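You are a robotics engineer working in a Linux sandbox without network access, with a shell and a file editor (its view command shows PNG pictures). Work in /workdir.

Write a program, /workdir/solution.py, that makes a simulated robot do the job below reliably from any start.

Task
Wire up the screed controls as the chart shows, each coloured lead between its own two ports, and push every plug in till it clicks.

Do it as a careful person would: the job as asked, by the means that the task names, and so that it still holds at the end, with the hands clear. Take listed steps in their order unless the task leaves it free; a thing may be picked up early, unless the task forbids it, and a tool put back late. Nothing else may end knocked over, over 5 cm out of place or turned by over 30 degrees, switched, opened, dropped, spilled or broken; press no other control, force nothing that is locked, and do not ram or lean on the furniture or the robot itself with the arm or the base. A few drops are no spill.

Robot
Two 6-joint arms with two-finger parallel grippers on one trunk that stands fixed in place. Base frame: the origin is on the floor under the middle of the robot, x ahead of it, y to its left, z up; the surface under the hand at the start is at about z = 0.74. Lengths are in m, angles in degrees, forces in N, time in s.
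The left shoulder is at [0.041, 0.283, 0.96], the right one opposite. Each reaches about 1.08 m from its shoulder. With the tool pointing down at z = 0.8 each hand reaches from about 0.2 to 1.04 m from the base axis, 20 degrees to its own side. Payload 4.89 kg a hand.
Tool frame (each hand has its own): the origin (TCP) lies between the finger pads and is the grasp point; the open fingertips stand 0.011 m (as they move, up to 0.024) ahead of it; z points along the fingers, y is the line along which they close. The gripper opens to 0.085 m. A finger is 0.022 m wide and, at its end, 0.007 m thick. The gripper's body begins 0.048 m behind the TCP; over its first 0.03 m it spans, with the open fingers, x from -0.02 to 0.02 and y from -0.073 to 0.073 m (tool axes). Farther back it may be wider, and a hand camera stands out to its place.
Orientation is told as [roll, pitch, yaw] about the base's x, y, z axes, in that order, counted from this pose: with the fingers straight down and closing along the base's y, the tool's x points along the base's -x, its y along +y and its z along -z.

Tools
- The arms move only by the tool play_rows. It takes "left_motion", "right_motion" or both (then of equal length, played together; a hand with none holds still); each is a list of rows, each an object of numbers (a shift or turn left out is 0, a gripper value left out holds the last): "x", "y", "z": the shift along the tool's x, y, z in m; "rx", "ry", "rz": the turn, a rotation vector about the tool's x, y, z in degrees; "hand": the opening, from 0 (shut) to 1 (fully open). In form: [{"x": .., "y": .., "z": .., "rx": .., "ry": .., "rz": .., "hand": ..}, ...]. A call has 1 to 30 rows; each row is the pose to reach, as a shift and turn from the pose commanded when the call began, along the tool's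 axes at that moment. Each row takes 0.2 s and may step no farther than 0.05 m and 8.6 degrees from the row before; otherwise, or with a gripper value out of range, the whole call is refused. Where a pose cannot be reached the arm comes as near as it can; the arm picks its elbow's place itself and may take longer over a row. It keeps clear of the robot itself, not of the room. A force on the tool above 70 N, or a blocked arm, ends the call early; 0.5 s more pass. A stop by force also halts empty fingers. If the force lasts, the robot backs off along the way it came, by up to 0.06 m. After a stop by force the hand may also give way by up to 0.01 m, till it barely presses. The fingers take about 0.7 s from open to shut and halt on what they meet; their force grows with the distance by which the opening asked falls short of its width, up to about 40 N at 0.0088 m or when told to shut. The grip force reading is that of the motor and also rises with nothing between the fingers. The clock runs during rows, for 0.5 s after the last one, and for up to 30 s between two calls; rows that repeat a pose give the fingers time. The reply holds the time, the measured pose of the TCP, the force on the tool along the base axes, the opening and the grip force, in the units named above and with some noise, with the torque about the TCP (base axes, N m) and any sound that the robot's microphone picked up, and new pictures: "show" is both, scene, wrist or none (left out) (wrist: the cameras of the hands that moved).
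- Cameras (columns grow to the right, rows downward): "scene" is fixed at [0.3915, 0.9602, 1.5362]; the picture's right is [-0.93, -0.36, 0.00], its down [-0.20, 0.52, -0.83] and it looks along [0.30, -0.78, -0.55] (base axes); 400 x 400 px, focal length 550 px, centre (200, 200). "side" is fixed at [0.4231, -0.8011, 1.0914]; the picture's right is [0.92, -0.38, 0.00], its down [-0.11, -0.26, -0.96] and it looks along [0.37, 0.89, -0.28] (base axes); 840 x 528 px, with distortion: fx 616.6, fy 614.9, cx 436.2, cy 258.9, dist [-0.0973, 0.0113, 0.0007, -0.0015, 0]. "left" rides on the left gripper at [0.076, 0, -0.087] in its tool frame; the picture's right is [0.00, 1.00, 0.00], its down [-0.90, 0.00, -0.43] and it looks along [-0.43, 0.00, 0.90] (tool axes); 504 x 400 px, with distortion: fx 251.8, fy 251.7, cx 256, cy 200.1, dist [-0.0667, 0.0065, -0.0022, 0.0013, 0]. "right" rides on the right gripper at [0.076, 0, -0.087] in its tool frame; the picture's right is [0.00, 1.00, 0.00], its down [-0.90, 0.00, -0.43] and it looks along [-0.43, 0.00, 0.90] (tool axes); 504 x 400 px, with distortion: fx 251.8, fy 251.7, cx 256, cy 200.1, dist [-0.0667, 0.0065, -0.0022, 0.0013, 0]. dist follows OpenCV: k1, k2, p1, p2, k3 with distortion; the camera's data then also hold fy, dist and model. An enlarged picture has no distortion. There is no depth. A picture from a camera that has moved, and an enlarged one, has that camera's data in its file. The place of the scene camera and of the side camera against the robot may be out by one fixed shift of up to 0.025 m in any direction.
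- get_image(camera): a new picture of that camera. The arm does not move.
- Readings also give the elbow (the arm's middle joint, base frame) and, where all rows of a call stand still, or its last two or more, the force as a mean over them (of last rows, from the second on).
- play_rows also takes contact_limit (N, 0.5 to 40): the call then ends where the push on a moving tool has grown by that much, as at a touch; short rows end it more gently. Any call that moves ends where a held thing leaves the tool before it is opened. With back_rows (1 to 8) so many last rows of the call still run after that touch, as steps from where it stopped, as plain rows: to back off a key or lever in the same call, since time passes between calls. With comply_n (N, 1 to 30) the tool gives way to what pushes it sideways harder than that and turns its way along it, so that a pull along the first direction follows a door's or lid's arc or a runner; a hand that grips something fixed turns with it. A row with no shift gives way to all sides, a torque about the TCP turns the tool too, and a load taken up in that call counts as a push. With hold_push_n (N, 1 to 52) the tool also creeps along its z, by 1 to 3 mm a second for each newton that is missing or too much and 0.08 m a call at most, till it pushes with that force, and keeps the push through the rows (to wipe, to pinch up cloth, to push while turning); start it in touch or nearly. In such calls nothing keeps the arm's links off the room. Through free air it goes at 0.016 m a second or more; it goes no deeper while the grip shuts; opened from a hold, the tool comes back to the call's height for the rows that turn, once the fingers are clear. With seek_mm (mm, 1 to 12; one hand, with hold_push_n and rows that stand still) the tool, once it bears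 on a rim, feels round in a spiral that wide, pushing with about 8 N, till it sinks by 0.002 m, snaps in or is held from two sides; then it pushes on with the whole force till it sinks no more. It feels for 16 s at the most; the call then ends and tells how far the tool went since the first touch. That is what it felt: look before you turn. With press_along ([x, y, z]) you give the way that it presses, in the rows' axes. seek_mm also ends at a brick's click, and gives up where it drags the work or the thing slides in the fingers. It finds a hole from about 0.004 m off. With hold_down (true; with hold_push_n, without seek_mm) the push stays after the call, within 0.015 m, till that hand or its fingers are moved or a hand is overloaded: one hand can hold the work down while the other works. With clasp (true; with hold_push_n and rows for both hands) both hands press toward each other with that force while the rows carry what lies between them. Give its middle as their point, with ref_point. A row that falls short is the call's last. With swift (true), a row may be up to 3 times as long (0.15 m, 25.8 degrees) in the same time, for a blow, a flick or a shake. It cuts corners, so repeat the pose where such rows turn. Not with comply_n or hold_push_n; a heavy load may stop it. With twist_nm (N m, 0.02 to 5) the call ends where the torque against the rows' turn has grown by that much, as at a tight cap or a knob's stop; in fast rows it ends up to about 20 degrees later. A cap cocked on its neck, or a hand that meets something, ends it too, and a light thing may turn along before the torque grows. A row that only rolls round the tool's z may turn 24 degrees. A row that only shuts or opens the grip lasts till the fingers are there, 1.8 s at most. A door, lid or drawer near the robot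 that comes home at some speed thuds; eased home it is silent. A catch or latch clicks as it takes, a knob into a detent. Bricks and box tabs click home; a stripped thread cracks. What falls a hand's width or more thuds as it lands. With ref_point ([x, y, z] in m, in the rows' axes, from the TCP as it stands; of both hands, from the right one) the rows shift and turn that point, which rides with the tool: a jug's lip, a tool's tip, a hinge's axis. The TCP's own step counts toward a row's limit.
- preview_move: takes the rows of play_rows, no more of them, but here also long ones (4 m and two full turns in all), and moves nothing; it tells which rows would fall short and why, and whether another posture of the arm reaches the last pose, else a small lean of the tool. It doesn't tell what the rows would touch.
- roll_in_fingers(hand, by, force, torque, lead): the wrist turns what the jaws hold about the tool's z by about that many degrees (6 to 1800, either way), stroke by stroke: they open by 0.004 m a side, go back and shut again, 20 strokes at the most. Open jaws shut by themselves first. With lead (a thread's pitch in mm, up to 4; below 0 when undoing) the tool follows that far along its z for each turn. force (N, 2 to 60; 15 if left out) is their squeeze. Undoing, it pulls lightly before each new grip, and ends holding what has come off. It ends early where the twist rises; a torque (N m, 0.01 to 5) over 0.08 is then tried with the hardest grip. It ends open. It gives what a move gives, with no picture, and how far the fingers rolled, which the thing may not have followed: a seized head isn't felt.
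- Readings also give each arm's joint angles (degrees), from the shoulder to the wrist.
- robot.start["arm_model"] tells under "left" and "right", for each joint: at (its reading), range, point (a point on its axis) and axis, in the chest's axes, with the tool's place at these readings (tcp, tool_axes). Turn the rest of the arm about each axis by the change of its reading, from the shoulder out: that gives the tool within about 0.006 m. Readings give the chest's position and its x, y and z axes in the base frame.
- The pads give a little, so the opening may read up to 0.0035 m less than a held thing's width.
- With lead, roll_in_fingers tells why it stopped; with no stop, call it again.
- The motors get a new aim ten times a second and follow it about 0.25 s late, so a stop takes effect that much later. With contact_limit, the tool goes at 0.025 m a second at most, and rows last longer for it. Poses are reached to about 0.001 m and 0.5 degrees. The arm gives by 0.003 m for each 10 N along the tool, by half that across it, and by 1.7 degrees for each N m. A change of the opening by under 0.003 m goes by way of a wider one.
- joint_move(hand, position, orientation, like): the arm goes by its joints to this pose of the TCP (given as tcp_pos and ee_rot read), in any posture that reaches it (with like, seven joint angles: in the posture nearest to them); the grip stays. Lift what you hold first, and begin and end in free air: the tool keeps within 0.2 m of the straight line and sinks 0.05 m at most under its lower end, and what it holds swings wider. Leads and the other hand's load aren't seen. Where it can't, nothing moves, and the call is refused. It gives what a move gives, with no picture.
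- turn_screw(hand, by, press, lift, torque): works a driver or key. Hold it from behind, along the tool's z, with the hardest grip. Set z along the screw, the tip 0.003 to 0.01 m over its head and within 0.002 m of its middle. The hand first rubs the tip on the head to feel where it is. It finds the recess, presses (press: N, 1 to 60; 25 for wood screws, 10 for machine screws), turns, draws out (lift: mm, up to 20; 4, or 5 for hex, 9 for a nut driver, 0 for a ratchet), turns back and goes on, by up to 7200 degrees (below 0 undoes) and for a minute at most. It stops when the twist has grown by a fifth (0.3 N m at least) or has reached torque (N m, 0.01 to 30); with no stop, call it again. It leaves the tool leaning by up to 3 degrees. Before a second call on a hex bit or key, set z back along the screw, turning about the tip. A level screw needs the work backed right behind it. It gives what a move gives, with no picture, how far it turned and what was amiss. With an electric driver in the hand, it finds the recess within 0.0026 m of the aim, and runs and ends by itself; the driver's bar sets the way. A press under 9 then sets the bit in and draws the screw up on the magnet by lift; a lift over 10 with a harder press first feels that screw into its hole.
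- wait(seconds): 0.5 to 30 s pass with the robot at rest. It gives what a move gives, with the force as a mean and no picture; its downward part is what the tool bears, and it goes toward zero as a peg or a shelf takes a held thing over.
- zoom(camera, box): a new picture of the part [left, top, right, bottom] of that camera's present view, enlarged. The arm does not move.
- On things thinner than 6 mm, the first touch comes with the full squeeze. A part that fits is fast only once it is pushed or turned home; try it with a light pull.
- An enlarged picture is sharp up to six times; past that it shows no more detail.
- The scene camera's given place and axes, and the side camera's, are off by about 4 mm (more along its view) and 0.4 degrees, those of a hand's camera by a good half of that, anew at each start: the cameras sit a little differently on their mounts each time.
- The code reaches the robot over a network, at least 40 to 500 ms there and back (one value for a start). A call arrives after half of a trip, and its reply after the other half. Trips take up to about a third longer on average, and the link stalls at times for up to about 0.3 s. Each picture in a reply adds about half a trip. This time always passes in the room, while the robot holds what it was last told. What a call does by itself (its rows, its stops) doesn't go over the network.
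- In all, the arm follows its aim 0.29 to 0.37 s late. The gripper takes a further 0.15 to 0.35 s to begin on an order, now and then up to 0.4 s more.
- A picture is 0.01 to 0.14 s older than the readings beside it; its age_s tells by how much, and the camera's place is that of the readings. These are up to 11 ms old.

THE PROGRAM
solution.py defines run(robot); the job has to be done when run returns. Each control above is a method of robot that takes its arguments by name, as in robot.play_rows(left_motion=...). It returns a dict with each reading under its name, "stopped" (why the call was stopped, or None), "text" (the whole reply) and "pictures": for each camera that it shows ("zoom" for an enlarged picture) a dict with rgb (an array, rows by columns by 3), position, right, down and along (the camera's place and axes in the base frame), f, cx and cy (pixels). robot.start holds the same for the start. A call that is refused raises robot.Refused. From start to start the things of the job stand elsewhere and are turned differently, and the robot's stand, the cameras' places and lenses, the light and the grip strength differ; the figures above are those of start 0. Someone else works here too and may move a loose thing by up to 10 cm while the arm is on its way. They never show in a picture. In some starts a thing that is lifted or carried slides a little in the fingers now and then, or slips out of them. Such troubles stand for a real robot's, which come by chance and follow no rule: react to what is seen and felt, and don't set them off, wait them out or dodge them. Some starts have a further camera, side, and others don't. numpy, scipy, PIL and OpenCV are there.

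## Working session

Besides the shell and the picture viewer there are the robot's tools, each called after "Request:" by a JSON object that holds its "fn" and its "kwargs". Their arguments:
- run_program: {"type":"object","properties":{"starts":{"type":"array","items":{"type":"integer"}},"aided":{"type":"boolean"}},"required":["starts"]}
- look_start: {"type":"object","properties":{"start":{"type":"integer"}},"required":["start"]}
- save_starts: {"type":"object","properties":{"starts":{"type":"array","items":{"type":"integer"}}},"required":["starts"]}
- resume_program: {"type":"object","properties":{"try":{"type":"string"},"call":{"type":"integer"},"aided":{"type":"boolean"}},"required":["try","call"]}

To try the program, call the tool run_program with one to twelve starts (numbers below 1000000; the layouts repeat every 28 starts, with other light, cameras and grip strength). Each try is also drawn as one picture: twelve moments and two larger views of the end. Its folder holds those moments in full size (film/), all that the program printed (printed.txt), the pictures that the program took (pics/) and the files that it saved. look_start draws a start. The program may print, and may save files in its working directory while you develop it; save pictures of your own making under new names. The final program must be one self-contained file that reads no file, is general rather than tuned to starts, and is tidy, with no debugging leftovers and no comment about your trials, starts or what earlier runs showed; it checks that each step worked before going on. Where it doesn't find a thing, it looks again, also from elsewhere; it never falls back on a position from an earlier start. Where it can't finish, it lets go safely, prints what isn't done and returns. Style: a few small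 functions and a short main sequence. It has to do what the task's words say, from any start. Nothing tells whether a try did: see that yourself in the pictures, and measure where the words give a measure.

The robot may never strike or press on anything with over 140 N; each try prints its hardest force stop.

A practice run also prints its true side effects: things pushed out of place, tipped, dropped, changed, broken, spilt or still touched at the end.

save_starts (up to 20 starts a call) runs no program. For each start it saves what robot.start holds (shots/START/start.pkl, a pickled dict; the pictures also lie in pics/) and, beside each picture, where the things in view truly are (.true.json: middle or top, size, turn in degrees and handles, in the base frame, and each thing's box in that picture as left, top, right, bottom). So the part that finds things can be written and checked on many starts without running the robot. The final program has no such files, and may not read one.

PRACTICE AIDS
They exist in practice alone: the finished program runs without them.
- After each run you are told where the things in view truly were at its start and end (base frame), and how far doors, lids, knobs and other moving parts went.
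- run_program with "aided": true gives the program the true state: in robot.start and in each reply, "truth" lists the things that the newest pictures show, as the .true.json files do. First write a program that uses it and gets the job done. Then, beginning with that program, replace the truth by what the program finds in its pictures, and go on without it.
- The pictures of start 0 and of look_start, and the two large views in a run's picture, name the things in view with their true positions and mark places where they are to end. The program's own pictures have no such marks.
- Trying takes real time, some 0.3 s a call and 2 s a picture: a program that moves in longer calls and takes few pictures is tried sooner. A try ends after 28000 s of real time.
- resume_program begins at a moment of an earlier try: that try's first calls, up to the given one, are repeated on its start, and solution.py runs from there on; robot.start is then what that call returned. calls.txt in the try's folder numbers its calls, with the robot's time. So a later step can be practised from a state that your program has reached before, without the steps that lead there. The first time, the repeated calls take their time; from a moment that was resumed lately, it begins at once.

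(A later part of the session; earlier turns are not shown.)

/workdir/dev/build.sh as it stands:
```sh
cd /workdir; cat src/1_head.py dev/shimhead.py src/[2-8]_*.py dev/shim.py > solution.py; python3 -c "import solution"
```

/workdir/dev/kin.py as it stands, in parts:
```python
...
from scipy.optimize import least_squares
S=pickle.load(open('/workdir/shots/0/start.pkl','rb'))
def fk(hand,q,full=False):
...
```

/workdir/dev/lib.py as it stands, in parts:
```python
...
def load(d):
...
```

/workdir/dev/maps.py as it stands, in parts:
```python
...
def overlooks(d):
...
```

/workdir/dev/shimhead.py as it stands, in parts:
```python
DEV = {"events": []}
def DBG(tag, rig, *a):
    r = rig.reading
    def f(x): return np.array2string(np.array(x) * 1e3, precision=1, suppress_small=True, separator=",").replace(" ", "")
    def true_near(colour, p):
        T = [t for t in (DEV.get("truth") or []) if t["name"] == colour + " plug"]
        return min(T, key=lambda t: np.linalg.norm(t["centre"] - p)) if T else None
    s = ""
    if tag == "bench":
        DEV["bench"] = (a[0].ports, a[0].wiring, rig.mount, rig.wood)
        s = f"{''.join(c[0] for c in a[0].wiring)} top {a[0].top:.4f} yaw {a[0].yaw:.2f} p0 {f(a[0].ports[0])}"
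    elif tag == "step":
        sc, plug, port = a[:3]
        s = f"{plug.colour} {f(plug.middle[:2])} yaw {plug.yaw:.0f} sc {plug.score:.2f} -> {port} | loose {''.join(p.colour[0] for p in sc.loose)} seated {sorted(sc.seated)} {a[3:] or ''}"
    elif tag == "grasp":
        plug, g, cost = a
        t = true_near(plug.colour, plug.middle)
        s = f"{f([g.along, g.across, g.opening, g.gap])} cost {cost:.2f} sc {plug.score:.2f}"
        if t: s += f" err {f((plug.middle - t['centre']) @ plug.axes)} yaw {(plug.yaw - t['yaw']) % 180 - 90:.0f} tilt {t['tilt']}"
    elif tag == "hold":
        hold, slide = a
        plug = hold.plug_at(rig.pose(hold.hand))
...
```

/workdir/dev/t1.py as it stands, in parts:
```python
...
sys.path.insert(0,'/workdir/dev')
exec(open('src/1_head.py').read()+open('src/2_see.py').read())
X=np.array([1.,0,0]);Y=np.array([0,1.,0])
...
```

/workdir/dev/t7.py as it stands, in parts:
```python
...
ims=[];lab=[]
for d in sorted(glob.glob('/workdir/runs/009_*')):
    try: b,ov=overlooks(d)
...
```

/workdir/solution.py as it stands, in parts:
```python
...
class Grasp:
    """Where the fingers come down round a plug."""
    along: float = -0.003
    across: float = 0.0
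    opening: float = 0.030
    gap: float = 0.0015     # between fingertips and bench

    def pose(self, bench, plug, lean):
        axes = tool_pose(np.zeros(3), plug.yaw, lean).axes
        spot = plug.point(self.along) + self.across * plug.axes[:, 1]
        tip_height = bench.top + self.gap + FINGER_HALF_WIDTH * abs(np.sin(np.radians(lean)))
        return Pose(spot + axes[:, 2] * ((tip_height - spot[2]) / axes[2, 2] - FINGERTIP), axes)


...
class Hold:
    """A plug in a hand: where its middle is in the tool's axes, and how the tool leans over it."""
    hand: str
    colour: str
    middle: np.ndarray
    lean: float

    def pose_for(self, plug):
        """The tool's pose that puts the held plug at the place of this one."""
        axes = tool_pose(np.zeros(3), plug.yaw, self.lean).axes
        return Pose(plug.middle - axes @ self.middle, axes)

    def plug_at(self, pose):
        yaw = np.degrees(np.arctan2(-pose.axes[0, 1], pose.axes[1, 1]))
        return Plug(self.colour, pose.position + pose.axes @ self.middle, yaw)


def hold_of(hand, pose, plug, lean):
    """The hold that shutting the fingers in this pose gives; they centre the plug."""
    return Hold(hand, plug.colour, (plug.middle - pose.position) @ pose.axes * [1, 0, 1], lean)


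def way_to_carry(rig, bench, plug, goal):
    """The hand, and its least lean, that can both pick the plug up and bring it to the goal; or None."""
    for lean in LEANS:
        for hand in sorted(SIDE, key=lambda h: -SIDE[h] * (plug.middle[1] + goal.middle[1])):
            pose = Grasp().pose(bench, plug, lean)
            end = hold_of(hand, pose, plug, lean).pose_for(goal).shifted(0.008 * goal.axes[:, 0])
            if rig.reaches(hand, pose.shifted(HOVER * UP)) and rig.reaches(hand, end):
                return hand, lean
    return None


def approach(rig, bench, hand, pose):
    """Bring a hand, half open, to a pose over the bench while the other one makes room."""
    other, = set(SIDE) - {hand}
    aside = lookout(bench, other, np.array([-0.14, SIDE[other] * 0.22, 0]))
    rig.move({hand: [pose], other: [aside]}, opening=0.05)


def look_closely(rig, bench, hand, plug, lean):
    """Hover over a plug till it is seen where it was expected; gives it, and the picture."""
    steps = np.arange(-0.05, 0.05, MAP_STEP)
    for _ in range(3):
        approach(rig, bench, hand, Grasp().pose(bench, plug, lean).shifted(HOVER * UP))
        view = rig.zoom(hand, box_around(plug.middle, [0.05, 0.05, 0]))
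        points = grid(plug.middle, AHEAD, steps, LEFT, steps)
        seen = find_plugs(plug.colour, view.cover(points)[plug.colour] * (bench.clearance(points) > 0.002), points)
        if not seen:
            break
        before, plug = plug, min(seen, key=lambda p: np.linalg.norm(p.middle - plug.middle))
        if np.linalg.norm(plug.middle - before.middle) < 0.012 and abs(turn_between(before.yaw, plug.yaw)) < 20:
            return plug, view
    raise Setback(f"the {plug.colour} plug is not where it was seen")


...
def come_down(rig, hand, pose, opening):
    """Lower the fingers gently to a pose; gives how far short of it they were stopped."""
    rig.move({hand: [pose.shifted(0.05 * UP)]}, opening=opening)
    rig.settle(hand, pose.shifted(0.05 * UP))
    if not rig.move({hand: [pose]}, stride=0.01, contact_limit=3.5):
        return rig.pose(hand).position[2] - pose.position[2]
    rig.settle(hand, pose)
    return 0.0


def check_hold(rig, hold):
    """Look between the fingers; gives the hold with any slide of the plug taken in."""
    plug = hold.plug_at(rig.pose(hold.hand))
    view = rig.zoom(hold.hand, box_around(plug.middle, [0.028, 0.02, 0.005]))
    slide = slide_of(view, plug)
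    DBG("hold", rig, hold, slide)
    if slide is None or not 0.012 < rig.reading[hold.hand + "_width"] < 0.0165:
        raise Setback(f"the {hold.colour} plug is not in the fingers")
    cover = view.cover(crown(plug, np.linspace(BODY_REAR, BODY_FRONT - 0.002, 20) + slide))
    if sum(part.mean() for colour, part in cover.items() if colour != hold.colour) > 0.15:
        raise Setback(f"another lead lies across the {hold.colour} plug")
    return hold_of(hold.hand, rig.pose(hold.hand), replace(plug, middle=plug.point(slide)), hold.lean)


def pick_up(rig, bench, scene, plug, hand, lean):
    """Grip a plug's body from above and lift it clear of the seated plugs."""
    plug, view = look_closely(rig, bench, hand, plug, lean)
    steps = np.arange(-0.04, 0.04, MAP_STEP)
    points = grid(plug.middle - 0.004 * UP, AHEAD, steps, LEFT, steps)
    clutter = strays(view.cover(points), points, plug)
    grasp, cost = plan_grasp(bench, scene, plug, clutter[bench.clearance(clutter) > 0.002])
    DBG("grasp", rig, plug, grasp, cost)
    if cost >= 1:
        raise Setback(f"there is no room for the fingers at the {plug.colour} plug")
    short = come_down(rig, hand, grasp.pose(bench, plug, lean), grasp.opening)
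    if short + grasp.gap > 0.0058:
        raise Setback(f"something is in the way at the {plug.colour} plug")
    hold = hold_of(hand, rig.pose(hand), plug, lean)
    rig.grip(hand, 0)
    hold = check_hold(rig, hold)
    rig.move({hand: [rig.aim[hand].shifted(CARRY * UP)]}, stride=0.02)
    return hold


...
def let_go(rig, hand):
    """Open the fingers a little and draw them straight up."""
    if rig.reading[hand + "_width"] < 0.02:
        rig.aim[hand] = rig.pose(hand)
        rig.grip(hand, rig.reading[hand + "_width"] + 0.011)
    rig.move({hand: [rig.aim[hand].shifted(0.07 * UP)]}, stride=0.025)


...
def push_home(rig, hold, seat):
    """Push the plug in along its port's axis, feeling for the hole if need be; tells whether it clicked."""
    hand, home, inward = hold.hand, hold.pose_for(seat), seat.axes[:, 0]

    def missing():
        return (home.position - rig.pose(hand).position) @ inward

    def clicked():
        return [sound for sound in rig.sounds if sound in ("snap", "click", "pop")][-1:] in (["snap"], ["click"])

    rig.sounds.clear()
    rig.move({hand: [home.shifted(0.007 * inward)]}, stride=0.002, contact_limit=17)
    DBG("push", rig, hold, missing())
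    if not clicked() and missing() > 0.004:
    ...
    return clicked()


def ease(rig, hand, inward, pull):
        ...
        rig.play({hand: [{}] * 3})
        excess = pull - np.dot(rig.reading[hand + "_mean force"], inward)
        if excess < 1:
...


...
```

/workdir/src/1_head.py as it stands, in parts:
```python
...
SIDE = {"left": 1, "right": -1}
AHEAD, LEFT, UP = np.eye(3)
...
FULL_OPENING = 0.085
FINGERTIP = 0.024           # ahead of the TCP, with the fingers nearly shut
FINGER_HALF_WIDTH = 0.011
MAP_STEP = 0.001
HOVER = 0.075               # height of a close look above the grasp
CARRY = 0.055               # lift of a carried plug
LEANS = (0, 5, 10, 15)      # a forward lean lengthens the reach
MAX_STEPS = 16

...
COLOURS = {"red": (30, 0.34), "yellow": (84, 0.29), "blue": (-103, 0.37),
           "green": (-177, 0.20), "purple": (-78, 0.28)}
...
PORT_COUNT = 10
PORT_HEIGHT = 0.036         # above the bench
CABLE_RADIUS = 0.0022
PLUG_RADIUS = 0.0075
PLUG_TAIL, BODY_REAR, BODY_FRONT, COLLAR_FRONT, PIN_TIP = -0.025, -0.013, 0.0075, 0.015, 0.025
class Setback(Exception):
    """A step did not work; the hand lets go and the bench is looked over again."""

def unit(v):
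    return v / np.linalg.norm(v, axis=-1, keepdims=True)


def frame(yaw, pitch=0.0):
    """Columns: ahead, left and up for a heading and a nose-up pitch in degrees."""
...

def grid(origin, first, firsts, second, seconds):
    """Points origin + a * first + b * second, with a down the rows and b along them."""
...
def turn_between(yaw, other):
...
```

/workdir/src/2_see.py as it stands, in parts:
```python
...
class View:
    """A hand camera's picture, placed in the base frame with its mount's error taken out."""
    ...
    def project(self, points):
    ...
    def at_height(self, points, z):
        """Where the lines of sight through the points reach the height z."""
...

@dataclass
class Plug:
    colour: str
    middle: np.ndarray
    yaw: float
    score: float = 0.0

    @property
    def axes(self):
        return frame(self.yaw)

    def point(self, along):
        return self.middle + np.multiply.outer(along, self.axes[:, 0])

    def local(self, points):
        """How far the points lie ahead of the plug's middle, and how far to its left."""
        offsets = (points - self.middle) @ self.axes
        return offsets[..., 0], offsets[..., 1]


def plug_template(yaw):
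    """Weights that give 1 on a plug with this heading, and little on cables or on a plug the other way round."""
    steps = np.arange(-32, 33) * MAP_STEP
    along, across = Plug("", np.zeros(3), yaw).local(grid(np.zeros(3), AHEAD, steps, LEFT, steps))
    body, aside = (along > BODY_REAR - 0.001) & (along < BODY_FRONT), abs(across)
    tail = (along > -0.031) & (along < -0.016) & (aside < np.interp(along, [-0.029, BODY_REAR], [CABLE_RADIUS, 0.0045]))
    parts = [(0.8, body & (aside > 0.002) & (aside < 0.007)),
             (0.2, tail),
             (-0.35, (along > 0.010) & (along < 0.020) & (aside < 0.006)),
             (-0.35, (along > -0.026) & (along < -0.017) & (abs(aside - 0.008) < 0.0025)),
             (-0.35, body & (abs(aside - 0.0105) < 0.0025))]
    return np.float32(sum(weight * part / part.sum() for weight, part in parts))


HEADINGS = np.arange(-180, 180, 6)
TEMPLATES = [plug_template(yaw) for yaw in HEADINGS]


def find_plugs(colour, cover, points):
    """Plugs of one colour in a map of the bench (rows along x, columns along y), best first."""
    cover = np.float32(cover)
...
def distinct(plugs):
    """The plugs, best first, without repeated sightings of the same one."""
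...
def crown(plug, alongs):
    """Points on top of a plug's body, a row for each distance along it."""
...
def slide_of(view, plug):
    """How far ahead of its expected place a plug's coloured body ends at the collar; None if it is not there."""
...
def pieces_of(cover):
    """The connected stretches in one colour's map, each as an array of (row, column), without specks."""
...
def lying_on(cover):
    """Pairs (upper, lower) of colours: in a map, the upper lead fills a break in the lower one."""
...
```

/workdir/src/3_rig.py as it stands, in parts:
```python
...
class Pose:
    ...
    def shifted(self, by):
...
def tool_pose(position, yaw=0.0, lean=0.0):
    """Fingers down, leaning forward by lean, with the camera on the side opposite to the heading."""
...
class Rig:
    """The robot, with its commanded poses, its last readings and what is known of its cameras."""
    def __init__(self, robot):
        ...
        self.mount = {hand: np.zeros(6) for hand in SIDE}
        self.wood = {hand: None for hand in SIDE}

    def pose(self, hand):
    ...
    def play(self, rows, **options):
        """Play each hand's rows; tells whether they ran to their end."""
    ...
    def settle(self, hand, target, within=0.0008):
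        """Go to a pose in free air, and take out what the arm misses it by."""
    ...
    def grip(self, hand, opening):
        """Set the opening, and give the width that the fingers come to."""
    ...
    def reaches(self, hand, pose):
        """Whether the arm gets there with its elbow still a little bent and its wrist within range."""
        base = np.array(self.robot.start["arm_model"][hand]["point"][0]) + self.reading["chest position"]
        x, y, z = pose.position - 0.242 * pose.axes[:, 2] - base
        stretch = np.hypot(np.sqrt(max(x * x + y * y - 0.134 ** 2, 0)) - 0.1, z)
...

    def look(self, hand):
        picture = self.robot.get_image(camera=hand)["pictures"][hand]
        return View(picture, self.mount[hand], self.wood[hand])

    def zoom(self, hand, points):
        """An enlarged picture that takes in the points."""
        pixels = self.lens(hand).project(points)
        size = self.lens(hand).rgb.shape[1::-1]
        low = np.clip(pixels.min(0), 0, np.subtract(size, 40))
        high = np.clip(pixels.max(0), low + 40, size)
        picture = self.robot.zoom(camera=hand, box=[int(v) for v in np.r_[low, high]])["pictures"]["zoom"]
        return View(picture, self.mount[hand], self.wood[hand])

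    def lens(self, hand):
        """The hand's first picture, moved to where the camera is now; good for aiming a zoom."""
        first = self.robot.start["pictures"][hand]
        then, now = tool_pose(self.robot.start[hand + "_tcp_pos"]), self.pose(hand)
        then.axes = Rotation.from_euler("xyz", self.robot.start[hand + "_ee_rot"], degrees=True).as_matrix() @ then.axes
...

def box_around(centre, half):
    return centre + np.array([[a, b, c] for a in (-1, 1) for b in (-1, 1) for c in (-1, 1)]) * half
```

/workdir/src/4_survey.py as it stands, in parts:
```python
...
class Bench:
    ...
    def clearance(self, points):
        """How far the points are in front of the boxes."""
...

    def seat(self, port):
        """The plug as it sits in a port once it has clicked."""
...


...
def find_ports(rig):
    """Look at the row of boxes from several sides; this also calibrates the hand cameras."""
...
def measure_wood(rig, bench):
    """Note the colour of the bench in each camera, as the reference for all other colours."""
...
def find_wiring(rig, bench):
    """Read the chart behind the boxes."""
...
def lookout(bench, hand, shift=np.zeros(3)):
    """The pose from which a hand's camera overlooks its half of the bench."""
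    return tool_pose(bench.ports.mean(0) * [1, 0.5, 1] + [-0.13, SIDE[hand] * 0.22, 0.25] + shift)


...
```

```bash
cd /workdir && python3 - <<'E'
s=open('src/1_head.py').read()
s=s.replace('''CARRY = 0.055               # lift of a carried plug
''','''LOW, HIGH = 0.055, 0.13     # least and greatest lift of a carried plug
SNAG = 5                    # pull (N) at which a carried lead counts as caught
''').replace("MAX_STEPS = 16","MAX_STEPS = 32")
s=s.replace('''CABLE_RADIUS = 0.0022
''','''BENCH_DEPTH = 0.30          # in front of the ports
LOOP_DEPTH = 0.205          # how far a lead with both plugs in reaches over the bench
EASY_SPAN = 0.28            # plugs up to this far apart do not drag each other
CABLE_RADIUS = 0.0022
''')
s=s.replace('''def unit(v):
    return v / np.linalg.norm(v, axis=-1, keepdims=True)


''','')
s+='''

def distance_to(point, points):
    """Level distance from a point to the nearest of some points."""
    return np.linalg.norm((np.reshape(points, (-1, 3)) - point)[:, :2], axis=1).min(initial=9.0)
'''
open('src/1_head.py','w').write(s)

s=open('src/2_see.py').read()
s+='''

def follow_cable(view, plug):
    """The course of a plug's cable, every 5 mm from its tail on, as plugs that point back along it."""
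    turns, reach = np.arange(-24, 25, 4), np.arange(0.003, 0.016, 0.001)
    course, unseen = [replace(plug, middle=plug.point(PLUG_TAIL))], 0
    while len(course) < 70 and unseen < 8:
        options = [replace(course[-1], yaw=course[-1].yaw + turn) for turn in turns]
        scores = view.cover(np.stack([option.point(-reach) for option in options]))[plug.colour].mean(1)
        best = options[np.argmax(scores - abs(turns) / 300)]
        course.append(replace(best, middle=best.point(-0.005), yaw=turn_between(0, best.yaw)))
        unseen = 0 if scores.max() > 0.25 else unseen + 1
    return course[:len(course) - unseen]
'''
open('src/2_see.py','w').write(s)

s=open('src/3_rig.py').read()
a=s.index('    def look(self'); b=s.index('def box_around')
s=s[:a]+'''    def look(self, hand):
        picture = self.robot.get_image(camera=hand)["pictures"][hand]
        self.last_look[hand] = picture, self.pose(hand)
        return View(picture, self.mount[hand], self.wood[hand])

    def zoom(self, hand, points):
        """An enlarged picture that takes in the points."""
        (picture, then), now = self.last_look[hand], self.pose(hand)
        pixels = View(picture, self.mount[hand]).project(then.position + (points - now.position) @ now.axes @ then.axes.T)
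        size = picture["rgb"].shape[1::-1]
        low = np.clip(pixels.min(0), 0, np.subtract(size, 40))
        high = np.clip(pixels.max(0), low + 40, size)
        picture = self.robot.zoom(camera=hand, box=[int(v) for v in np.r_[low, high]])["pictures"]["zoom"]
        return View(picture, self.mount[hand], self.wood[hand])


'''+s[b:]
s=s.replace('''        self.wood = {hand: None for hand in SIDE}
''','''        self.wood, self.last_look = {hand: None for hand in SIDE}, {}
        self.base = {hand: np.add(robot.start["arm_model"][hand]["point"][0], robot.start["chest position"]) for hand in SIDE}
''').replace('''        base = np.array(self.robot.start["arm_model"][hand]["point"][0]) + self.reading["chest position"]
''','').replace("pose.axes[:, 2] - base","pose.axes[:, 2] - self.base[hand]")
open('src/3_rig.py','w').write(s)

s=open('src/4_survey.py').read()
s=s.replace('''    def seat(self, port):''','''    def place(self, colour, y, clearance):
        """A plug that lies on the bench and points at the boxes."""
        middle = np.array([self.ports[0, 0], y, self.top + PLUG_RADIUS])
        return Plug(colour, middle + (self.clearance(middle) - clearance) * frame(self.yaw)[:, 0], self.yaw)

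    def ports_of(self, colour):
        return [port for port, wanted in enumerate(self.wiring) if wanted == colour]

    def seat(self, port):''')
s=s.replace("[-0.13, SIDE[hand] * 0.22, 0.25]","[-0.16, SIDE[hand] * 0.22, 0.26]")
a=s.index('@dataclass\nclass Scene')
s=s[:a]+'''@dataclass
class Scene:
    """The leads as last seen from above."""
    leads: dict         # for each colour, the points that it covers
    loose: list         # plugs
    seated: set         # ports
    stacked: set        # (upper, lower) colours where leads cross

    def all_but(self, *colours):
        return np.concatenate([np.zeros((0, 3))] + [lead for colour, lead in self.leads.items() if colour not in colours])


def overlook(rig, bench, seated, shift=np.zeros(3)):
    """Map the leads with both cameras, and check that the seated plugs are still in."""
    rig.move({hand: [lookout(bench, hand, shift)] for hand in SIDE}, opening=FULL_OPENING)
    views = {hand: rig.look(hand) for hand in SIDE}
    origin = bench.ports.mean(0) + (PLUG_RADIUS - PORT_HEIGHT) * UP
    points = grid(origin, AHEAD, np.arange(-BENCH_DEPTH, 0, MAP_STEP), LEFT, np.arange(-0.66, 0.66, MAP_STEP))
    divide = np.mean([view.position[1] for view in views.values()])
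    leads, found, stacked = {colour: np.zeros((0, 3)) for colour in COLOURS}, [], set()
    for hand, view in views.items():
        inside = SIDE[hand] * (points[..., 1] - divide)
        free = (bench.clearance(points) > 0.002) & (inside > -0.08)
        for port in seated:
            for spot in view.at_height(bench.seat(port).point(np.array([-0.018, -0.008, 0.002])), origin[2]):
                free &= np.linalg.norm(points - spot, axis=-1) > 0.011
        cover = {colour: part * free for colour, part in view.cover(points).items()}
        stacked |= lying_on(cover)
        for colour, part in cover.items():
            found += find_plugs(colour, part, points)
            for piece in pieces_of(part):
                cells = tuple(piece.T)
                leads[colour] = np.r_[leads[colour], points[cells][(inside[cells] >= 0) & (part[cells] > 0.5)]]
    seated = {port for port in seated if still_in(views["left" if bench.ports[port, 1] > divide else "right"], bench, port)}
    loose = []
    for colour in COLOURS:
        loose += distinct([plug for plug in found if plug.colour == colour])[:len(set(bench.ports_of(colour)) - seated)]
    return Scene(leads, loose, seated, stacked)


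def still_in(view, bench, port):
    seat = bench.seat(port)
    return view.cover(crown(seat, np.linspace(-0.011, 0.003, 8)))[seat.colour].mean() > 0.4
'''
open('src/4_survey.py','w').write(s)
E
cat > src/5_hands.py <<'E'


# ---------------------------------------------------------------- handling a plug

@dataclass
class Grasp:
    """Where the fingers come down round a plug."""
    along: float = -0.003
    across: float = 0.0
    opening: float = 0.030
    gap: float = 0.0015     # between fingertips and bench

    def pose(self, bench, plug, lean):
        axes = tool_pose(np.zeros(3), plug.yaw, lean).axes
        spot = plug.point(self.along) + self.across * plug.axes[:, 1]
        tip_height = bench.top + self.gap + FINGER_HALF_WIDTH * abs(np.sin(np.radians(lean)))
        return Pose(spot + axes[:, 2] * ((tip_height - spot[2]) / axes[2, 2] - FINGERTIP), axes)


@dataclass
class Hold:
    """A plug in a hand: where its middle is in the tool's axes, and how the tool leans over it."""
    hand: str
    colour: str
    middle: np.ndarray
    lean: float

    def pose_for(self, plug):
        """The tool's pose that puts the held plug at the place of this one."""
        axes = tool_pose(np.zeros(3), plug.yaw, self.lean).axes
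        return Pose(plug.middle - axes @ self.middle, axes)

    def plug_at(self, pose):
        yaw = np.degrees(np.arctan2(-pose.axes[0, 1], pose.axes[1, 1]))
        return Plug(self.colour, pose.position + pose.axes @ self.middle, yaw)


def hold_of(hand, pose, plug, lean):
    """The hold that shutting the fingers in this pose gives; they centre the plug."""
    return Hold(hand, plug.colour, (plug.middle - pose.position) @ pose.axes * [1, 0, 1], lean)


def way_to_carry(rig, bench, plug, goal):
    """The hand, and its least lean, that can both pick the plug up and bring it to the goal; or None."""
    for lean in LEANS:
        for hand in sorted(SIDE, key=lambda h: -SIDE[h] * (plug.middle[1] + goal.middle[1])):
            pose = Grasp().pose(bench, plug, lean)
            end = hold_of(hand, pose, plug, lean).pose_for(goal).shifted(0.008 * goal.axes[:, 0])
            if rig.reaches(hand, pose.shifted(HOVER * UP)) and rig.reaches(hand, end):
                return hand, lean
    return None


def approach(rig, bench, hand, pose):
    """Bring a hand, half open, to a pose over the bench while the other one makes room."""
    other, = set(SIDE) - {hand}
    aside = lookout(bench, other, np.array([-0.11, SIDE[other] * 0.22, 0]))
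    rig.move({hand: [pose], other: [aside]}, opening=0.05)


def look_closely(rig, bench, hand, plug, lean):
    """Hover over a plug till it is seen where it was expected; gives it, and the picture."""
    steps = np.arange(-0.05, 0.05, MAP_STEP)
    for _ in range(3):
        approach(rig, bench, hand, Grasp().pose(bench, plug, lean).shifted(HOVER * UP))
        view = rig.zoom(hand, box_around(plug.middle, [0.05, 0.05, 0]))
        points = grid(plug.middle, AHEAD, steps, LEFT, steps)
        seen = find_plugs(plug.colour, view.cover(points)[plug.colour] * (bench.clearance(points) > 0.002), points)
        if not seen:
            break
        before, plug = plug, min(seen, key=lambda p: np.linalg.norm(p.middle - plug.middle))
        if np.linalg.norm(plug.middle - before.middle) < 0.012 and abs(turn_between(before.yaw, plug.yaw)) < 20:
            return plug, view
    raise Setback(f"the {plug.colour} plug is not where it was seen")


def plan_grasp(bench, scene, plug, leads):
    """The best way to put the fingers down round a plug amid the leads, and its cost: 1 or more means no way."""
    bodies = [p.point(np.linspace(-0.010, 0.012, 5)) for p in scene.loose if np.linalg.norm(p.middle - plug.middle) > 0.012]
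    body_u, body_v = plug.local(np.concatenate(bodies + [np.full((1, 3), 9.0)]))
    raised = [bench.seat(port).point(np.linspace(-0.035, 0.012, 8)) for port in scene.seated]
    raised_u, raised_v = plug.local(np.concatenate(raised + [np.full((1, 3), 9.0)]))
    own_u, own_v = plug.local(leads[plug.colour])
    u, v = plug.local(np.concatenate([leads[plug.colour][(abs(own_v) > 0.0105) | (own_u > 0.018)]]
                                     + [lead for colour, lead in leads.items() if colour != plug.colour]))
    lying_across = np.sum((abs(v) < 0.005) & (u > BODY_REAR) & (u < BODY_FRONT + 0.003))

    def cost(g):
        def distance(us, vs, thickness):
            outside = [abs(us - g.along) - FINGER_HALF_WIDTH, abs(vs - g.across) - g.opening / 2 - thickness]
            return np.hypot(*np.maximum(outside, 0))

        corners = [plug.point(g.along + a) + (g.across + b * (g.opening / 2 + 0.028)) * plug.axes[:, 1]
                   for a in (-0.013, 0.013) for b in (-1, 1)]
        swept = np.sum(distance(u, v, 0.007) < 0.0015)
        return (abs(g.along + 0.003) * 15 + abs(g.across) * 15 + (0.030 - g.opening) * 12 + lying_across / 25
                + (swept / 12 if g.gap < 0.004 else 0.4 + swept / 1000)
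                + 250 * max(0, PLUG_RADIUS - distance(body_u, body_v, 0.007).min())
                + 40 * max(0, PLUG_RADIUS - distance(body_u, body_v, 0.014).min())
                + 500 * max(0, PLUG_RADIUS + 0.002 - distance(raised_u, raised_v, 0.016).min())
                + 500 * max(0, 0.002 - bench.clearance(np.array(corners)).min()))

    options = [Grasp(along, k * (opening - 0.019) / 2, opening, gap) for along in (-0.003, -0.007, -0.011)
               for opening in (0.030, 0.025, 0.021) for k in (0, -1, 1) for gap in (0.0015, 0.005)]
    best = min(options, key=cost)
    return best, cost(best)


def come_down(rig, hand, pose, opening):
    """Lower the fingers gently to a pose; gives how far short of it they were stopped."""
    rig.move({hand: [pose.shifted(0.05 * UP)]}, opening=opening)
    rig.settle(hand, pose.shifted(0.05 * UP))
    if not rig.move({hand: [pose]}, stride=0.01, contact_limit=3.5):
        return rig.pose(hand).position[2] - pose.position[2]
    rig.settle(hand, pose)
    return 0.0


def check_hold(rig, hold):
    """Look between the fingers; gives the hold with any slide of the plug taken in."""
    plug = hold.plug_at(rig.pose(hold.hand))
    view = rig.zoom(hold.hand, box_around(plug.middle, [0.028, 0.02, 0.005]))
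    slide = slide_of(view, plug)
    DBG("hold", rig, hold, slide)
    if slide is None or not 0.012 < rig.reading[hold.hand + "_width"] < 0.0165:
        raise Setback(f"the {hold.colour} plug is not in the fingers")
    cover = view.cover(crown(plug, np.linspace(BODY_REAR, BODY_FRONT - 0.002, 20) + slide))
    if sum(part.mean() for colour, part in cover.items() if colour != hold.colour) > 0.15:
        raise Setback(f"another lead lies across the {hold.colour} plug")
    return hold_of(hold.hand, rig.pose(hold.hand), replace(plug, middle=plug.point(slide)), hold.lean)


def take(rig, bench, scene, plug, hand, lean):
    """Grip a plug's body from above."""
    plug, view = look_closely(rig, bench, hand, plug, lean)
    steps = np.arange(-0.04, 0.04, MAP_STEP)
    points = grid(plug.middle - 0.004 * UP, AHEAD, steps, LEFT, steps)
    leads = {colour: points[(part > 0.5) & (bench.clearance(points) > 0.002)] for colour, part in view.cover(points).items()}
    grasp, cost = plan_grasp(bench, scene, plug, leads)
    DBG("grasp", rig, plug, grasp, cost)
    if cost >= 1:
        raise Setback(f"there is no room for the fingers at the {plug.colour} plug")
    short = come_down(rig, hand, grasp.pose(bench, plug, lean), grasp.opening)
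    if short + grasp.gap > 0.0058:
        raise Setback(f"something is in the way at the {plug.colour} plug")
    hold = hold_of(hand, rig.pose(hand), plug, lean)
    rig.grip(hand, 0)
    return check_hold(rig, hold)


def carry(rig, bench, hold, goal, partner=None):
    """Take the held plug to above a goal, high enough for its cable to sweep nothing; tells whether it got there."""
    start = hold.plug_at(rig.pose(hold.hand))
    clear = start.middle - max(0, 0.033 - bench.clearance(start.middle)) * frame(bench.yaw)[:, 0]
    course = [replace(start, middle=clear + 0.005 * UP)]
    for share in np.linspace(0, 1, 5):
        middle = clear + share * (goal.middle - clear)
        slack = max(0, EASY_SPAN ** 2 - distance_to(middle, partner.middle) ** 2) ** 0.5 if partner else 0
        middle[2] = bench.top + PLUG_RADIUS + np.clip(slack * (share < 1), LOW, HIGH)
        course.append(Plug(hold.colour, middle, start.yaw + share * turn_between(start.yaw, goal.yaw)))
    return rig.move({hold.hand: [hold.pose_for(plug) for plug in course]}, contact_limit=SNAG)


def put_down(rig, hold, place):
    rig.move({hold.hand: [hold.pose_for(place).shifted(0.0005 * UP)]}, stride=0.01, contact_limit=3.5)


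def let_go(rig, hand):
    """Open the fingers a little and draw them straight up."""
    rig.aim[hand] = rig.pose(hand)
    if rig.reading[hand + "_width"] < 0.018:
        rig.grip(hand, 0.026)
    rig.move({hand: [rig.aim[hand].shifted(0.06 * UP)]}, stride=0.02, contact_limit=SNAG)


def push_home(rig, hold, seat):
    """Push the plug in along its port's axis, feeling for the hole if need be; tells whether it clicked."""
    hand, home, inward = hold.hand, hold.pose_for(seat), seat.axes[:, 0]

    def missing():
        return (home.position - rig.pose(hand).position) @ inward

    def clicked():
        return [sound for sound in rig.sounds if sound in ("snap", "click", "pop")][-1:] in (["snap"], ["click"])

    rig.sounds.clear()
    rig.move({hand: [home.shifted(0.007 * inward)]}, stride=0.002, contact_limit=17)
    DBG("push", rig, hold, missing())
    if not clicked() and missing() > 0.004:
        rig.play({hand: [{}] * 3}, hold_push_n=20, seek_mm=8, press_along=(inward @ rig.aim[hand].axes).tolist())
        DBG("seek", rig, hold, missing())
    if not clicked() and missing() < 0.007:
        rig.aim[hand] = rig.pose(hand)
        rig.move({hand: [rig.aim[hand].shifted((max(missing(), 0) + 0.010) * inward)]}, stride=0.002, contact_limit=26)
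        DBG("harder", rig, hold, missing())
    return clicked()


def holds_fast(rig, hand, inward):
    """Draw the tool back till it pulls lightly on the plug; tells whether the plug stayed."""
    start = rig.pose(hand).position
    for _ in range(4):
        rig.play({hand: [{}] * 3})
        lacking = 3 - np.dot(rig.reading[hand + "_mean force"], inward)
        if lacking < 1:
            break
        rig.move({hand: [rig.aim[hand].shifted(-min(lacking / 3500, 0.006) * inward)]}, stride=0.003)
    DBG("ease", rig, hand, lacking, (start - rig.pose(hand).position) @ inward)
    return (start - rig.pose(hand).position) @ inward < 0.002 and "pop" not in rig.sounds


def before(seat):
    """A plug lined up with a port, a little way off."""
    return replace(seat, middle=seat.point(COLLAR_FRONT - PIN_TIP - 0.012))


def plug_in(rig, hold, seat):
    """Seat the held plug, which is above its place before the port, and try it with a light pull."""
    hand = hold.hand
    if not rig.move({hand: [hold.pose_for(before(seat))]}, contact_limit=SNAG):
        raise Setback(f"the {hold.colour} plug cannot be brought to its port")
    for _ in range(2):
        hold = check_hold(rig, hold)
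        if not -0.014 < hold.middle[0] < 0.004:
            raise Setback(f"the {hold.colour} plug has slid in the fingers")
        rig.settle(hand, hold.pose_for(before(seat)))
        if push_home(rig, hold, seat) and holds_fast(rig, hand, seat.axes[:, 0]):
            return
        rig.aim[hand] = rig.pose(hand)
        rig.move({hand: [rig.aim[hand].shifted(-0.02 * seat.axes[:, 0])]}, stride=0.004)
    raise Setback(f"the {hold.colour} plug did not click")


def free_stretch(rig, bench, scene, view, course):
    """The first spot of a cable's course at which a hand has room to grip it, that hand, and its distance along."""
    options = []
    for k, spot in enumerate(course[3:], 3):
        across = np.arange(-0.022, 0.0221, MAP_STEP)
        cover = view.cover(grid(spot.middle, spot.axes[:, 0], np.arange(-0.014, 0.0141, MAP_STEP), spot.axes[:, 1], across))
        own = cover[spot.colour][:, abs(across) < 0.007].sum()
        raised = [bench.seat(port).point(np.linspace(-0.04, 0, 5)) for port in scene.seated]
        way = way_to_carry(rig, bench, spot, spot)
        if way and own > 60 and 0.045 < bench.clearance(spot.middle) < BENCH_DEPTH and distance_to(spot.middle, raised) > 0.036:
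            options.append((sum(part.sum() for part in cover.values()) - own + 2 * k, k, way))
    if not options:
        raise Setback(f"the {course[0].colour} lead cannot be gripped")
    _, k, way = min(options)
    return course[k], way, 0.005 * k


def draw_out(rig, bench, scene, plug, find_place, far_end=False):
    """Grip a plug's cable and lay that plug, or the one at the far end, in an open place."""
    hand = "left" if plug.middle[1] > 0 else "right"
    approach(rig, bench, hand, tool_pose([lookout(bench, hand).position[0], plug.middle[1], bench.top + 0.24]))
    rig.grip(hand, FULL_OPENING)
    view = rig.look(hand)
    course = follow_cable(view, plug)
    if far_end:
        course = [replace(spot, yaw=turn_between(180, spot.yaw)) for spot in reversed(course)]
    spot, (hand, lean), length = free_stretch(rig, bench, scene, view, course)
    DBG("draw", rig, plug.colour, len(course), spot.middle.round(3), round(spot.yaw), length)
    pose = Grasp(along=0, gap=0.0005).pose(bench, spot, lean)
    approach(rig, bench, hand, pose.shifted(HOVER * UP))
    if come_down(rig, hand, pose, 0.022) > 0.005 or not 0.002 < rig.grip(hand, 0) < 0.0065:
        raise Setback(f"the {plug.colour} cable is not in the fingers")
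    hold, place = hold_of(hand, pose, spot, lean), find_place(hand)
    hanging = (min(length, 0.1) + 0.075) * UP
    pulled = replace(spot, middle=spot.point(-0.03) + 0.03 * UP)
    path = [pulled, replace(pulled, middle=spot.point(-0.04) + hanging), replace(place, middle=place.point(-0.03) + hanging)]
    rig.move({hand: [hold.pose_for(waypoint) for waypoint in path]}, contact_limit=SNAG)
    put_down(rig, hold, replace(place, middle=place.point(PLUG_TAIL - min(length, 0.1))))
E
cat > src/6_plan.py <<'E'


# ---------------------------------------------------------------- what to do next

def loose_plugs(scene, colour):
    return [plug for plug in scene.loose if plug.colour == colour]


def partner_of(bench, scene, plug):
    """The plug at the other end of the lead, or None if it is not in sight."""
    seats = [bench.seat(port) for port in bench.ports_of(plug.colour) if port in scene.seated]
    return next((other for other in seats + loose_plugs(scene, plug.colour) if other is not plug), None)


def under_loop(bench, colour, points):
    """How many of the points lie where this lead will hang once both its plugs are in."""
    left, right = bench.ports[bench.ports_of(colour), 1]
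    return np.sum((bench.clearance(points) < LOOP_DEPTH) & (points[:, 1] < left + 0.025) & (points[:, 1] > right - 0.025))


def next_lead(bench, scene, unfinished):
    """The lead to move now, and whether it can go to its ports or must first make way for others."""
    above = {c: {upper for upper, lower in scene.stacked if lower == c} for c in unfinished}
    hinder = {c: above[c] | {o for o in unfinished - {c} if under_loop(bench, c, scene.leads[o]) > 40} for c in unfinished}

    def effort(colour):
        plugs, home = loose_plugs(scene, colour), bench.ports[bench.ports_of(colour), 1].mean()
        return sum((bench.clearance(p.middle) < LOOP_DEPTH + 0.005) + abs(p.middle[1] - home) for p in plugs)

    def to_park(waiting, lying):
        ready = {c for c in waiting if not hinder[c] & lying}
        if ready or not waiting:
            return to_park(waiting - ready, lying - ready) if ready else []
        uppermost = [c for c in sorted(lying) if not above[c] & lying] or sorted(lying)
        return min(([c] + to_park(waiting, lying - {c}) for c in uppermost), key=lambda cs: sum(map(effort, cs)))

    begun = [c for c in sorted(unfinished) if scene.seated & set(bench.ports_of(c))]
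    ready = begun or [c for c in sorted(unfinished) if not hinder[c] & unfinished]
    return (min(ready, key=effort), True) if ready else (to_park(unfinished, unfinished)[0], False)


def parking_places(rig, bench, scene, colour):
    """Places for a lead's two plugs near the front edge, beyond all loops and clear of the other loose leads."""
    done = [c for c in COLOURS if set(bench.ports_of(c)) <= scene.seated]
    others = scene.all_but(colour, *done)
    taken = others[bench.clearance(others) > LOOP_DEPTH - 0.02, 1]
    plugs = sorted(loose_plugs(scene, colour), key=lambda p: -p.middle[1])
    home = bench.ports[bench.ports_of(colour), 1].mean()

    def places(y):
        return [bench.place(colour, y + side, LOOP_DEPTH + 0.023) for side in (0.033, -0.033)]

    def cost(y):
        moves = [np.linalg.norm(plug.middle - place.middle) for plug, place in zip(plugs, places(y))]
        return (40 * max(0, 0.062 - abs(taken - y).min(initial=1)) + sum(move + 0.2 * (move > 0.02) for move in moves)
                + 3 * max(0, max(moves) - 0.25) + 0.7 * abs(y - home))

    for y in sorted(bench.ports[:, 1].mean() + np.arange(-0.55, 0.55, 0.005), key=cost):
        if all(way_to_carry(rig, bench, plug, place) for plug, place in zip(plugs, places(y))):
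            return places(y)
    raise Setback(f"the {colour} lead cannot be moved out of the way")


def open_place(rig, bench, scene, colour, near, hand):
    """An open place on the bench, near a point, at which this hand can lay a plug down."""
    others = cKDTree(np.r_[scene.all_but(colour)[:, :2], [[9, 9]]])
    raised = [bench.seat(port).point(np.arange(-0.12, 0, 0.01)) for port in scene.seated]

    def cost(place):
        room = others.query(place.point(np.linspace(-0.05, 0.025, 6))[:, :2])[0].min()
        return distance_to(near, place.middle) - 8 * min(room, 0.03) - 8 * min(distance_to(place.middle, raised), 0.04)

    places = [bench.place(colour, near[1] + y, clearance) for y in np.arange(-0.2, 0.21, 0.01) for clearance in (0.09, 0.12, 0.15, 0.18)]
    return min(places, key=lambda place: cost(place) + (not rig.reaches(hand, Grasp().pose(bench, place, 0))))


def move_cost(bench, scene, plug, goal, goals):
    """How awkward it is to take this plug to this one of its lead's goals now."""
    crowding = plan_grasp(bench, scene, plug, scene.leads)[1]
    cost = 2 * crowding if crowding < 1 else 5
    partner = partner_of(bench, scene, plug)
    if partner and len(goals) == 2:
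        on_left = plug.middle[1] > partner.middle[1]
        cost += 3 * (on_left != (goal is goals[0])) + 2 * (on_left != (goal.middle[1] > partner.middle[1]))
        cost += 2 * (distance_to(partner.middle, goal.point(np.arange(-0.14, 0.03, 0.01))) < 0.03)
        cost += 8 * max(0, distance_to(partner.middle, goal.middle) - EASY_SPAN)
    return cost


def move_plug(rig, bench, scene, plug, goal, into_port):
    """Take a plug to a goal. Whatever goes wrong, it is laid down before the fingers open."""
    way = way_to_carry(rig, bench, plug, goal)
    if not way:
        raise Setback(f"the {plug.colour} plug is out of reach")
    hold = take(rig, bench, scene, plug, *way)
    retreat = plug
    try:
        if not carry(rig, bench, hold, before(goal) if into_port else goal, partner_of(bench, scene, plug)):
            raise Setback(f"the {plug.colour} lead was caught or lost on the way")
        retreat = open_place(rig, bench, scene, plug.colour, goal.middle, hold.hand)
        (plug_in if into_port else put_down)(rig, hold, goal)
    except Setback:
        if rig.reading[hold.hand + "_width"] > 0.002:
            carry(rig, bench, hold, retreat)
            put_down(rig, hold, replace(retreat, middle=np.r_[hold.plug_at(rig.pose(hold.hand)).middle[:2], retreat.middle[2]]))
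        raise


def advance(rig, bench, scene, failures):
    """Make the one move that helps most; gives the port if it seated a plug."""
    colour, ready = next_lead(bench, scene, {c for port, c in enumerate(bench.wiring) if port not in scene.seated})
    ports = [port for port in bench.ports_of(colour) if port not in scene.seated]
    plugs, seats = loose_plugs(scene, colour), [bench.seat(port) for port in ports]

    def recover(plug, far_end=False):
        near = min(seats, key=lambda seat: distance_to(plug.middle, seat.middle)) if ready else plug
        draw_out(rig, bench, scene, plug, lambda hand: open_place(rig, bench, scene, colour, near.point(-0.1 * ready), hand), far_end)

    if len(plugs) < len(ports):
        known = plugs + [bench.seat(port) for port in bench.ports_of(colour) if port in scene.seated]
        if not known:
            raise Setback(f"the {colour} lead is not in sight")
        return recover(known[0], far_end=True)
    ready = ready and any(way_to_carry(rig, bench, plug, seat) for plug, seat in zip(sorted(plugs, key=lambda p: -p.middle[1]), seats))
    goals = seats if ready else parking_places(rig, bench, scene, colour)
    moves = [(plug, goal) for plug in plugs for goal in goals if way_to_carry(rig, bench, plug, goal)
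             and all(np.linalg.norm(plug.middle - g.middle) > 0.02 and np.linalg.norm(p.middle - goal.middle) > 0.02
                     for g in goals for p in plugs) or ready and way_to_carry(rig, bench, plug, goal)]
    if not moves:
        raise Setback(f"the {colour} lead cannot be moved")

    def failed(plug):
        return sum(distance_to(plug.middle, place) < 0.012 for place in failures)

    plug, goal = min(moves, key=lambda move: move_cost(bench, scene, *move, goals) + 2 * failed(move[0]))
    DBG("step", rig, scene, plug, goal.middle.round(3), ready, sorted(u[0] + ">" + l[0] for u, l in scene.stacked))
    tries = failed(plug) + (plan_grasp(bench, scene, plug, scene.leads)[1] >= 1)
    failures.append(plug.middle)
    if tries >= 2 and tries % 2 == 0:
        return recover(plug)
    move_plug(rig, bench, scene, plug, goal, ready)
    failures.pop()
    return next(port for port, seat in zip(ports, seats) if seat is goal) if ready else None


def wire_up(rig, bench, seated):
    """Move plug after plug, noting the ports that are done in seated."""
    failures = []
    for _ in range(MAX_STEPS):
        for shift in ([0, 0, 0], [-0.04, 0.09, -0.03], [0, -0.09, 0.03]):
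            scene = overlook(rig, bench, seated, np.array(shift))
            if len(scene.loose) + len(scene.seated) == PORT_COUNT:
                break
        seated &= scene.seated
        if len(seated) == PORT_COUNT:
            return
        try:
            seated |= {advance(rig, bench, scene, failures)} - {None}
        except Setback as setback:
            DBG("setback", rig, setback)
        for hand in SIDE:
            if rig.aim[hand].position[2] < bench.top + 0.2:
                let_go(rig, hand)


def run(robot):
    rig, seated = Rig(robot), set()
    bench = find_ports(rig)
    rig.move({hand: [lookout(bench, hand)] for hand in SIDE})
    measure_wood(rig, bench)
    bench.wiring = find_wiring(rig, bench)
    DBG("bench", rig, bench)
    wire_up(rig, bench, seated)
    print("seated", len(seated))
E
python3 - <<'E'
s=open('/workdir/dev/shimhead.py').read()
s=s.replace('''        DEV["bench"] = (a[0].ports, a[0].wiring, rig.mount, rig.wood)
''','''        DEV["bench"] = (a[0].ports, a[0].wiring, rig.mount, rig.wood)
        DEV["base"] = rig.base
''')
s=s.replace('''-> {port} | loose {''.join(p.colour[0] for p in sc.loose)} seated {sorted(sc.seated)} {a[3:] or ''}"''','''-> {f(port[:2])} | {len(sc.loose)}+{''.join(map(str, sorted(sc.seated)))} {'SEAT' if a[3] else 'park'} {' '.join(a[4])}"''')
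open('/workdir/dev/shimhead.py','w').write(s)
E
cat > dev/t8.py <<'E'
# dry run of the planner on recorded overlooks
from maps import *
import lib
class Stop(Exception): pass
class FakeRig(Rig):
    def __init__(s,views,dev):
        s.views=views; s.base=dev.get('base') or {h:np.add(pickle.load(open('/workdir/shots/0/start.pkl','rb'))['arm_model'][h]['point'][0],[0,0,.96]) for h in SIDE}
    def move(s,*a,**k): pass
    def look(s,h): return s.views[h]
def show(tag,rig,*a):
    if tag=='step': print('  ',a[1].colour,a[1].middle[:2].round(3),'->',a[2][:2],a[3:]); raise Stop
lib.DBG=show
for a in sys.argv[1:]:
    d,_,idx=a.partition(':'); d='/workdir/runs/'+d
    b,ov=overlooks(d); log,dev=load(d)
    for k in idx.split(','):
        t=time.process_time(); rig=FakeRig(ov[int(k)][1],dev)
        sc=overlook(rig,b,set(range(10))); sc=overlook(rig,b,sc.seated); t1=time.process_time()
        print(a,k,len(sc.loose),sorted(sc.seated),end='')
        try: advance(rig,b,sc,[])
        except Stop: pass
        except Exception as e: print(repr(e))
        print('     cpu',round((t1-t)/2,1),round(time.process_time()-t1,1))
E
sh dev/build.sh; python3 dev/t8.py 009_start{0,1,3,5,6,7,12,15,17}:0
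```

```text
009_start0:0 0 10 []   blue [ 0.819 -0.024] -> [ 0.662 -0.047] (False, [])
     cpu 1.2 0.1
009_start1:0 0 10 []   purple [ 0.705 -0.208] -> [ 0.875 -0.26 ] (True, ['b>r'])
     cpu 1.4 0.0
009_start3:0 0 10 []   purple [ 0.832 -0.269] -> [ 0.875 -0.36 ] (True, ['b>r'])
     cpu 1.3 0.0
009_start5:0 0 10 []   purple [ 0.71  -0.332] -> [ 0.875 -0.36 ] (True, ['y>g'])
     cpu 1.3 0.0
009_start6:0 0 10 []   purple [ 0.775 -0.345] -> [ 0.875 -0.36 ] (True, ['g>b'])
     cpu 1.4 0.0
009_start7:0 0 10 []   purple [ 0.845 -0.301] -> [ 0.874 -0.36 ] (True, ['r>b'])
     cpu 1.3 0.0
009_start12:0 0 10 []   purple [ 0.744 -0.325] -> [ 0.875 -0.36 ] (True, [])
     cpu 1.3 0.0
009_start15:0 0 10 []   purple [ 0.801 -0.446] -> [ 0.875 -0.46 ] (True, [])
     cpu 1.3 0.0
009_start17:0 0 10 []   purple [ 0.693 -0.231] -> [ 0.662 -0.358] (False, ['b>g', 'g>b', 'p>r'])
     cpu 1.3 0.1
```

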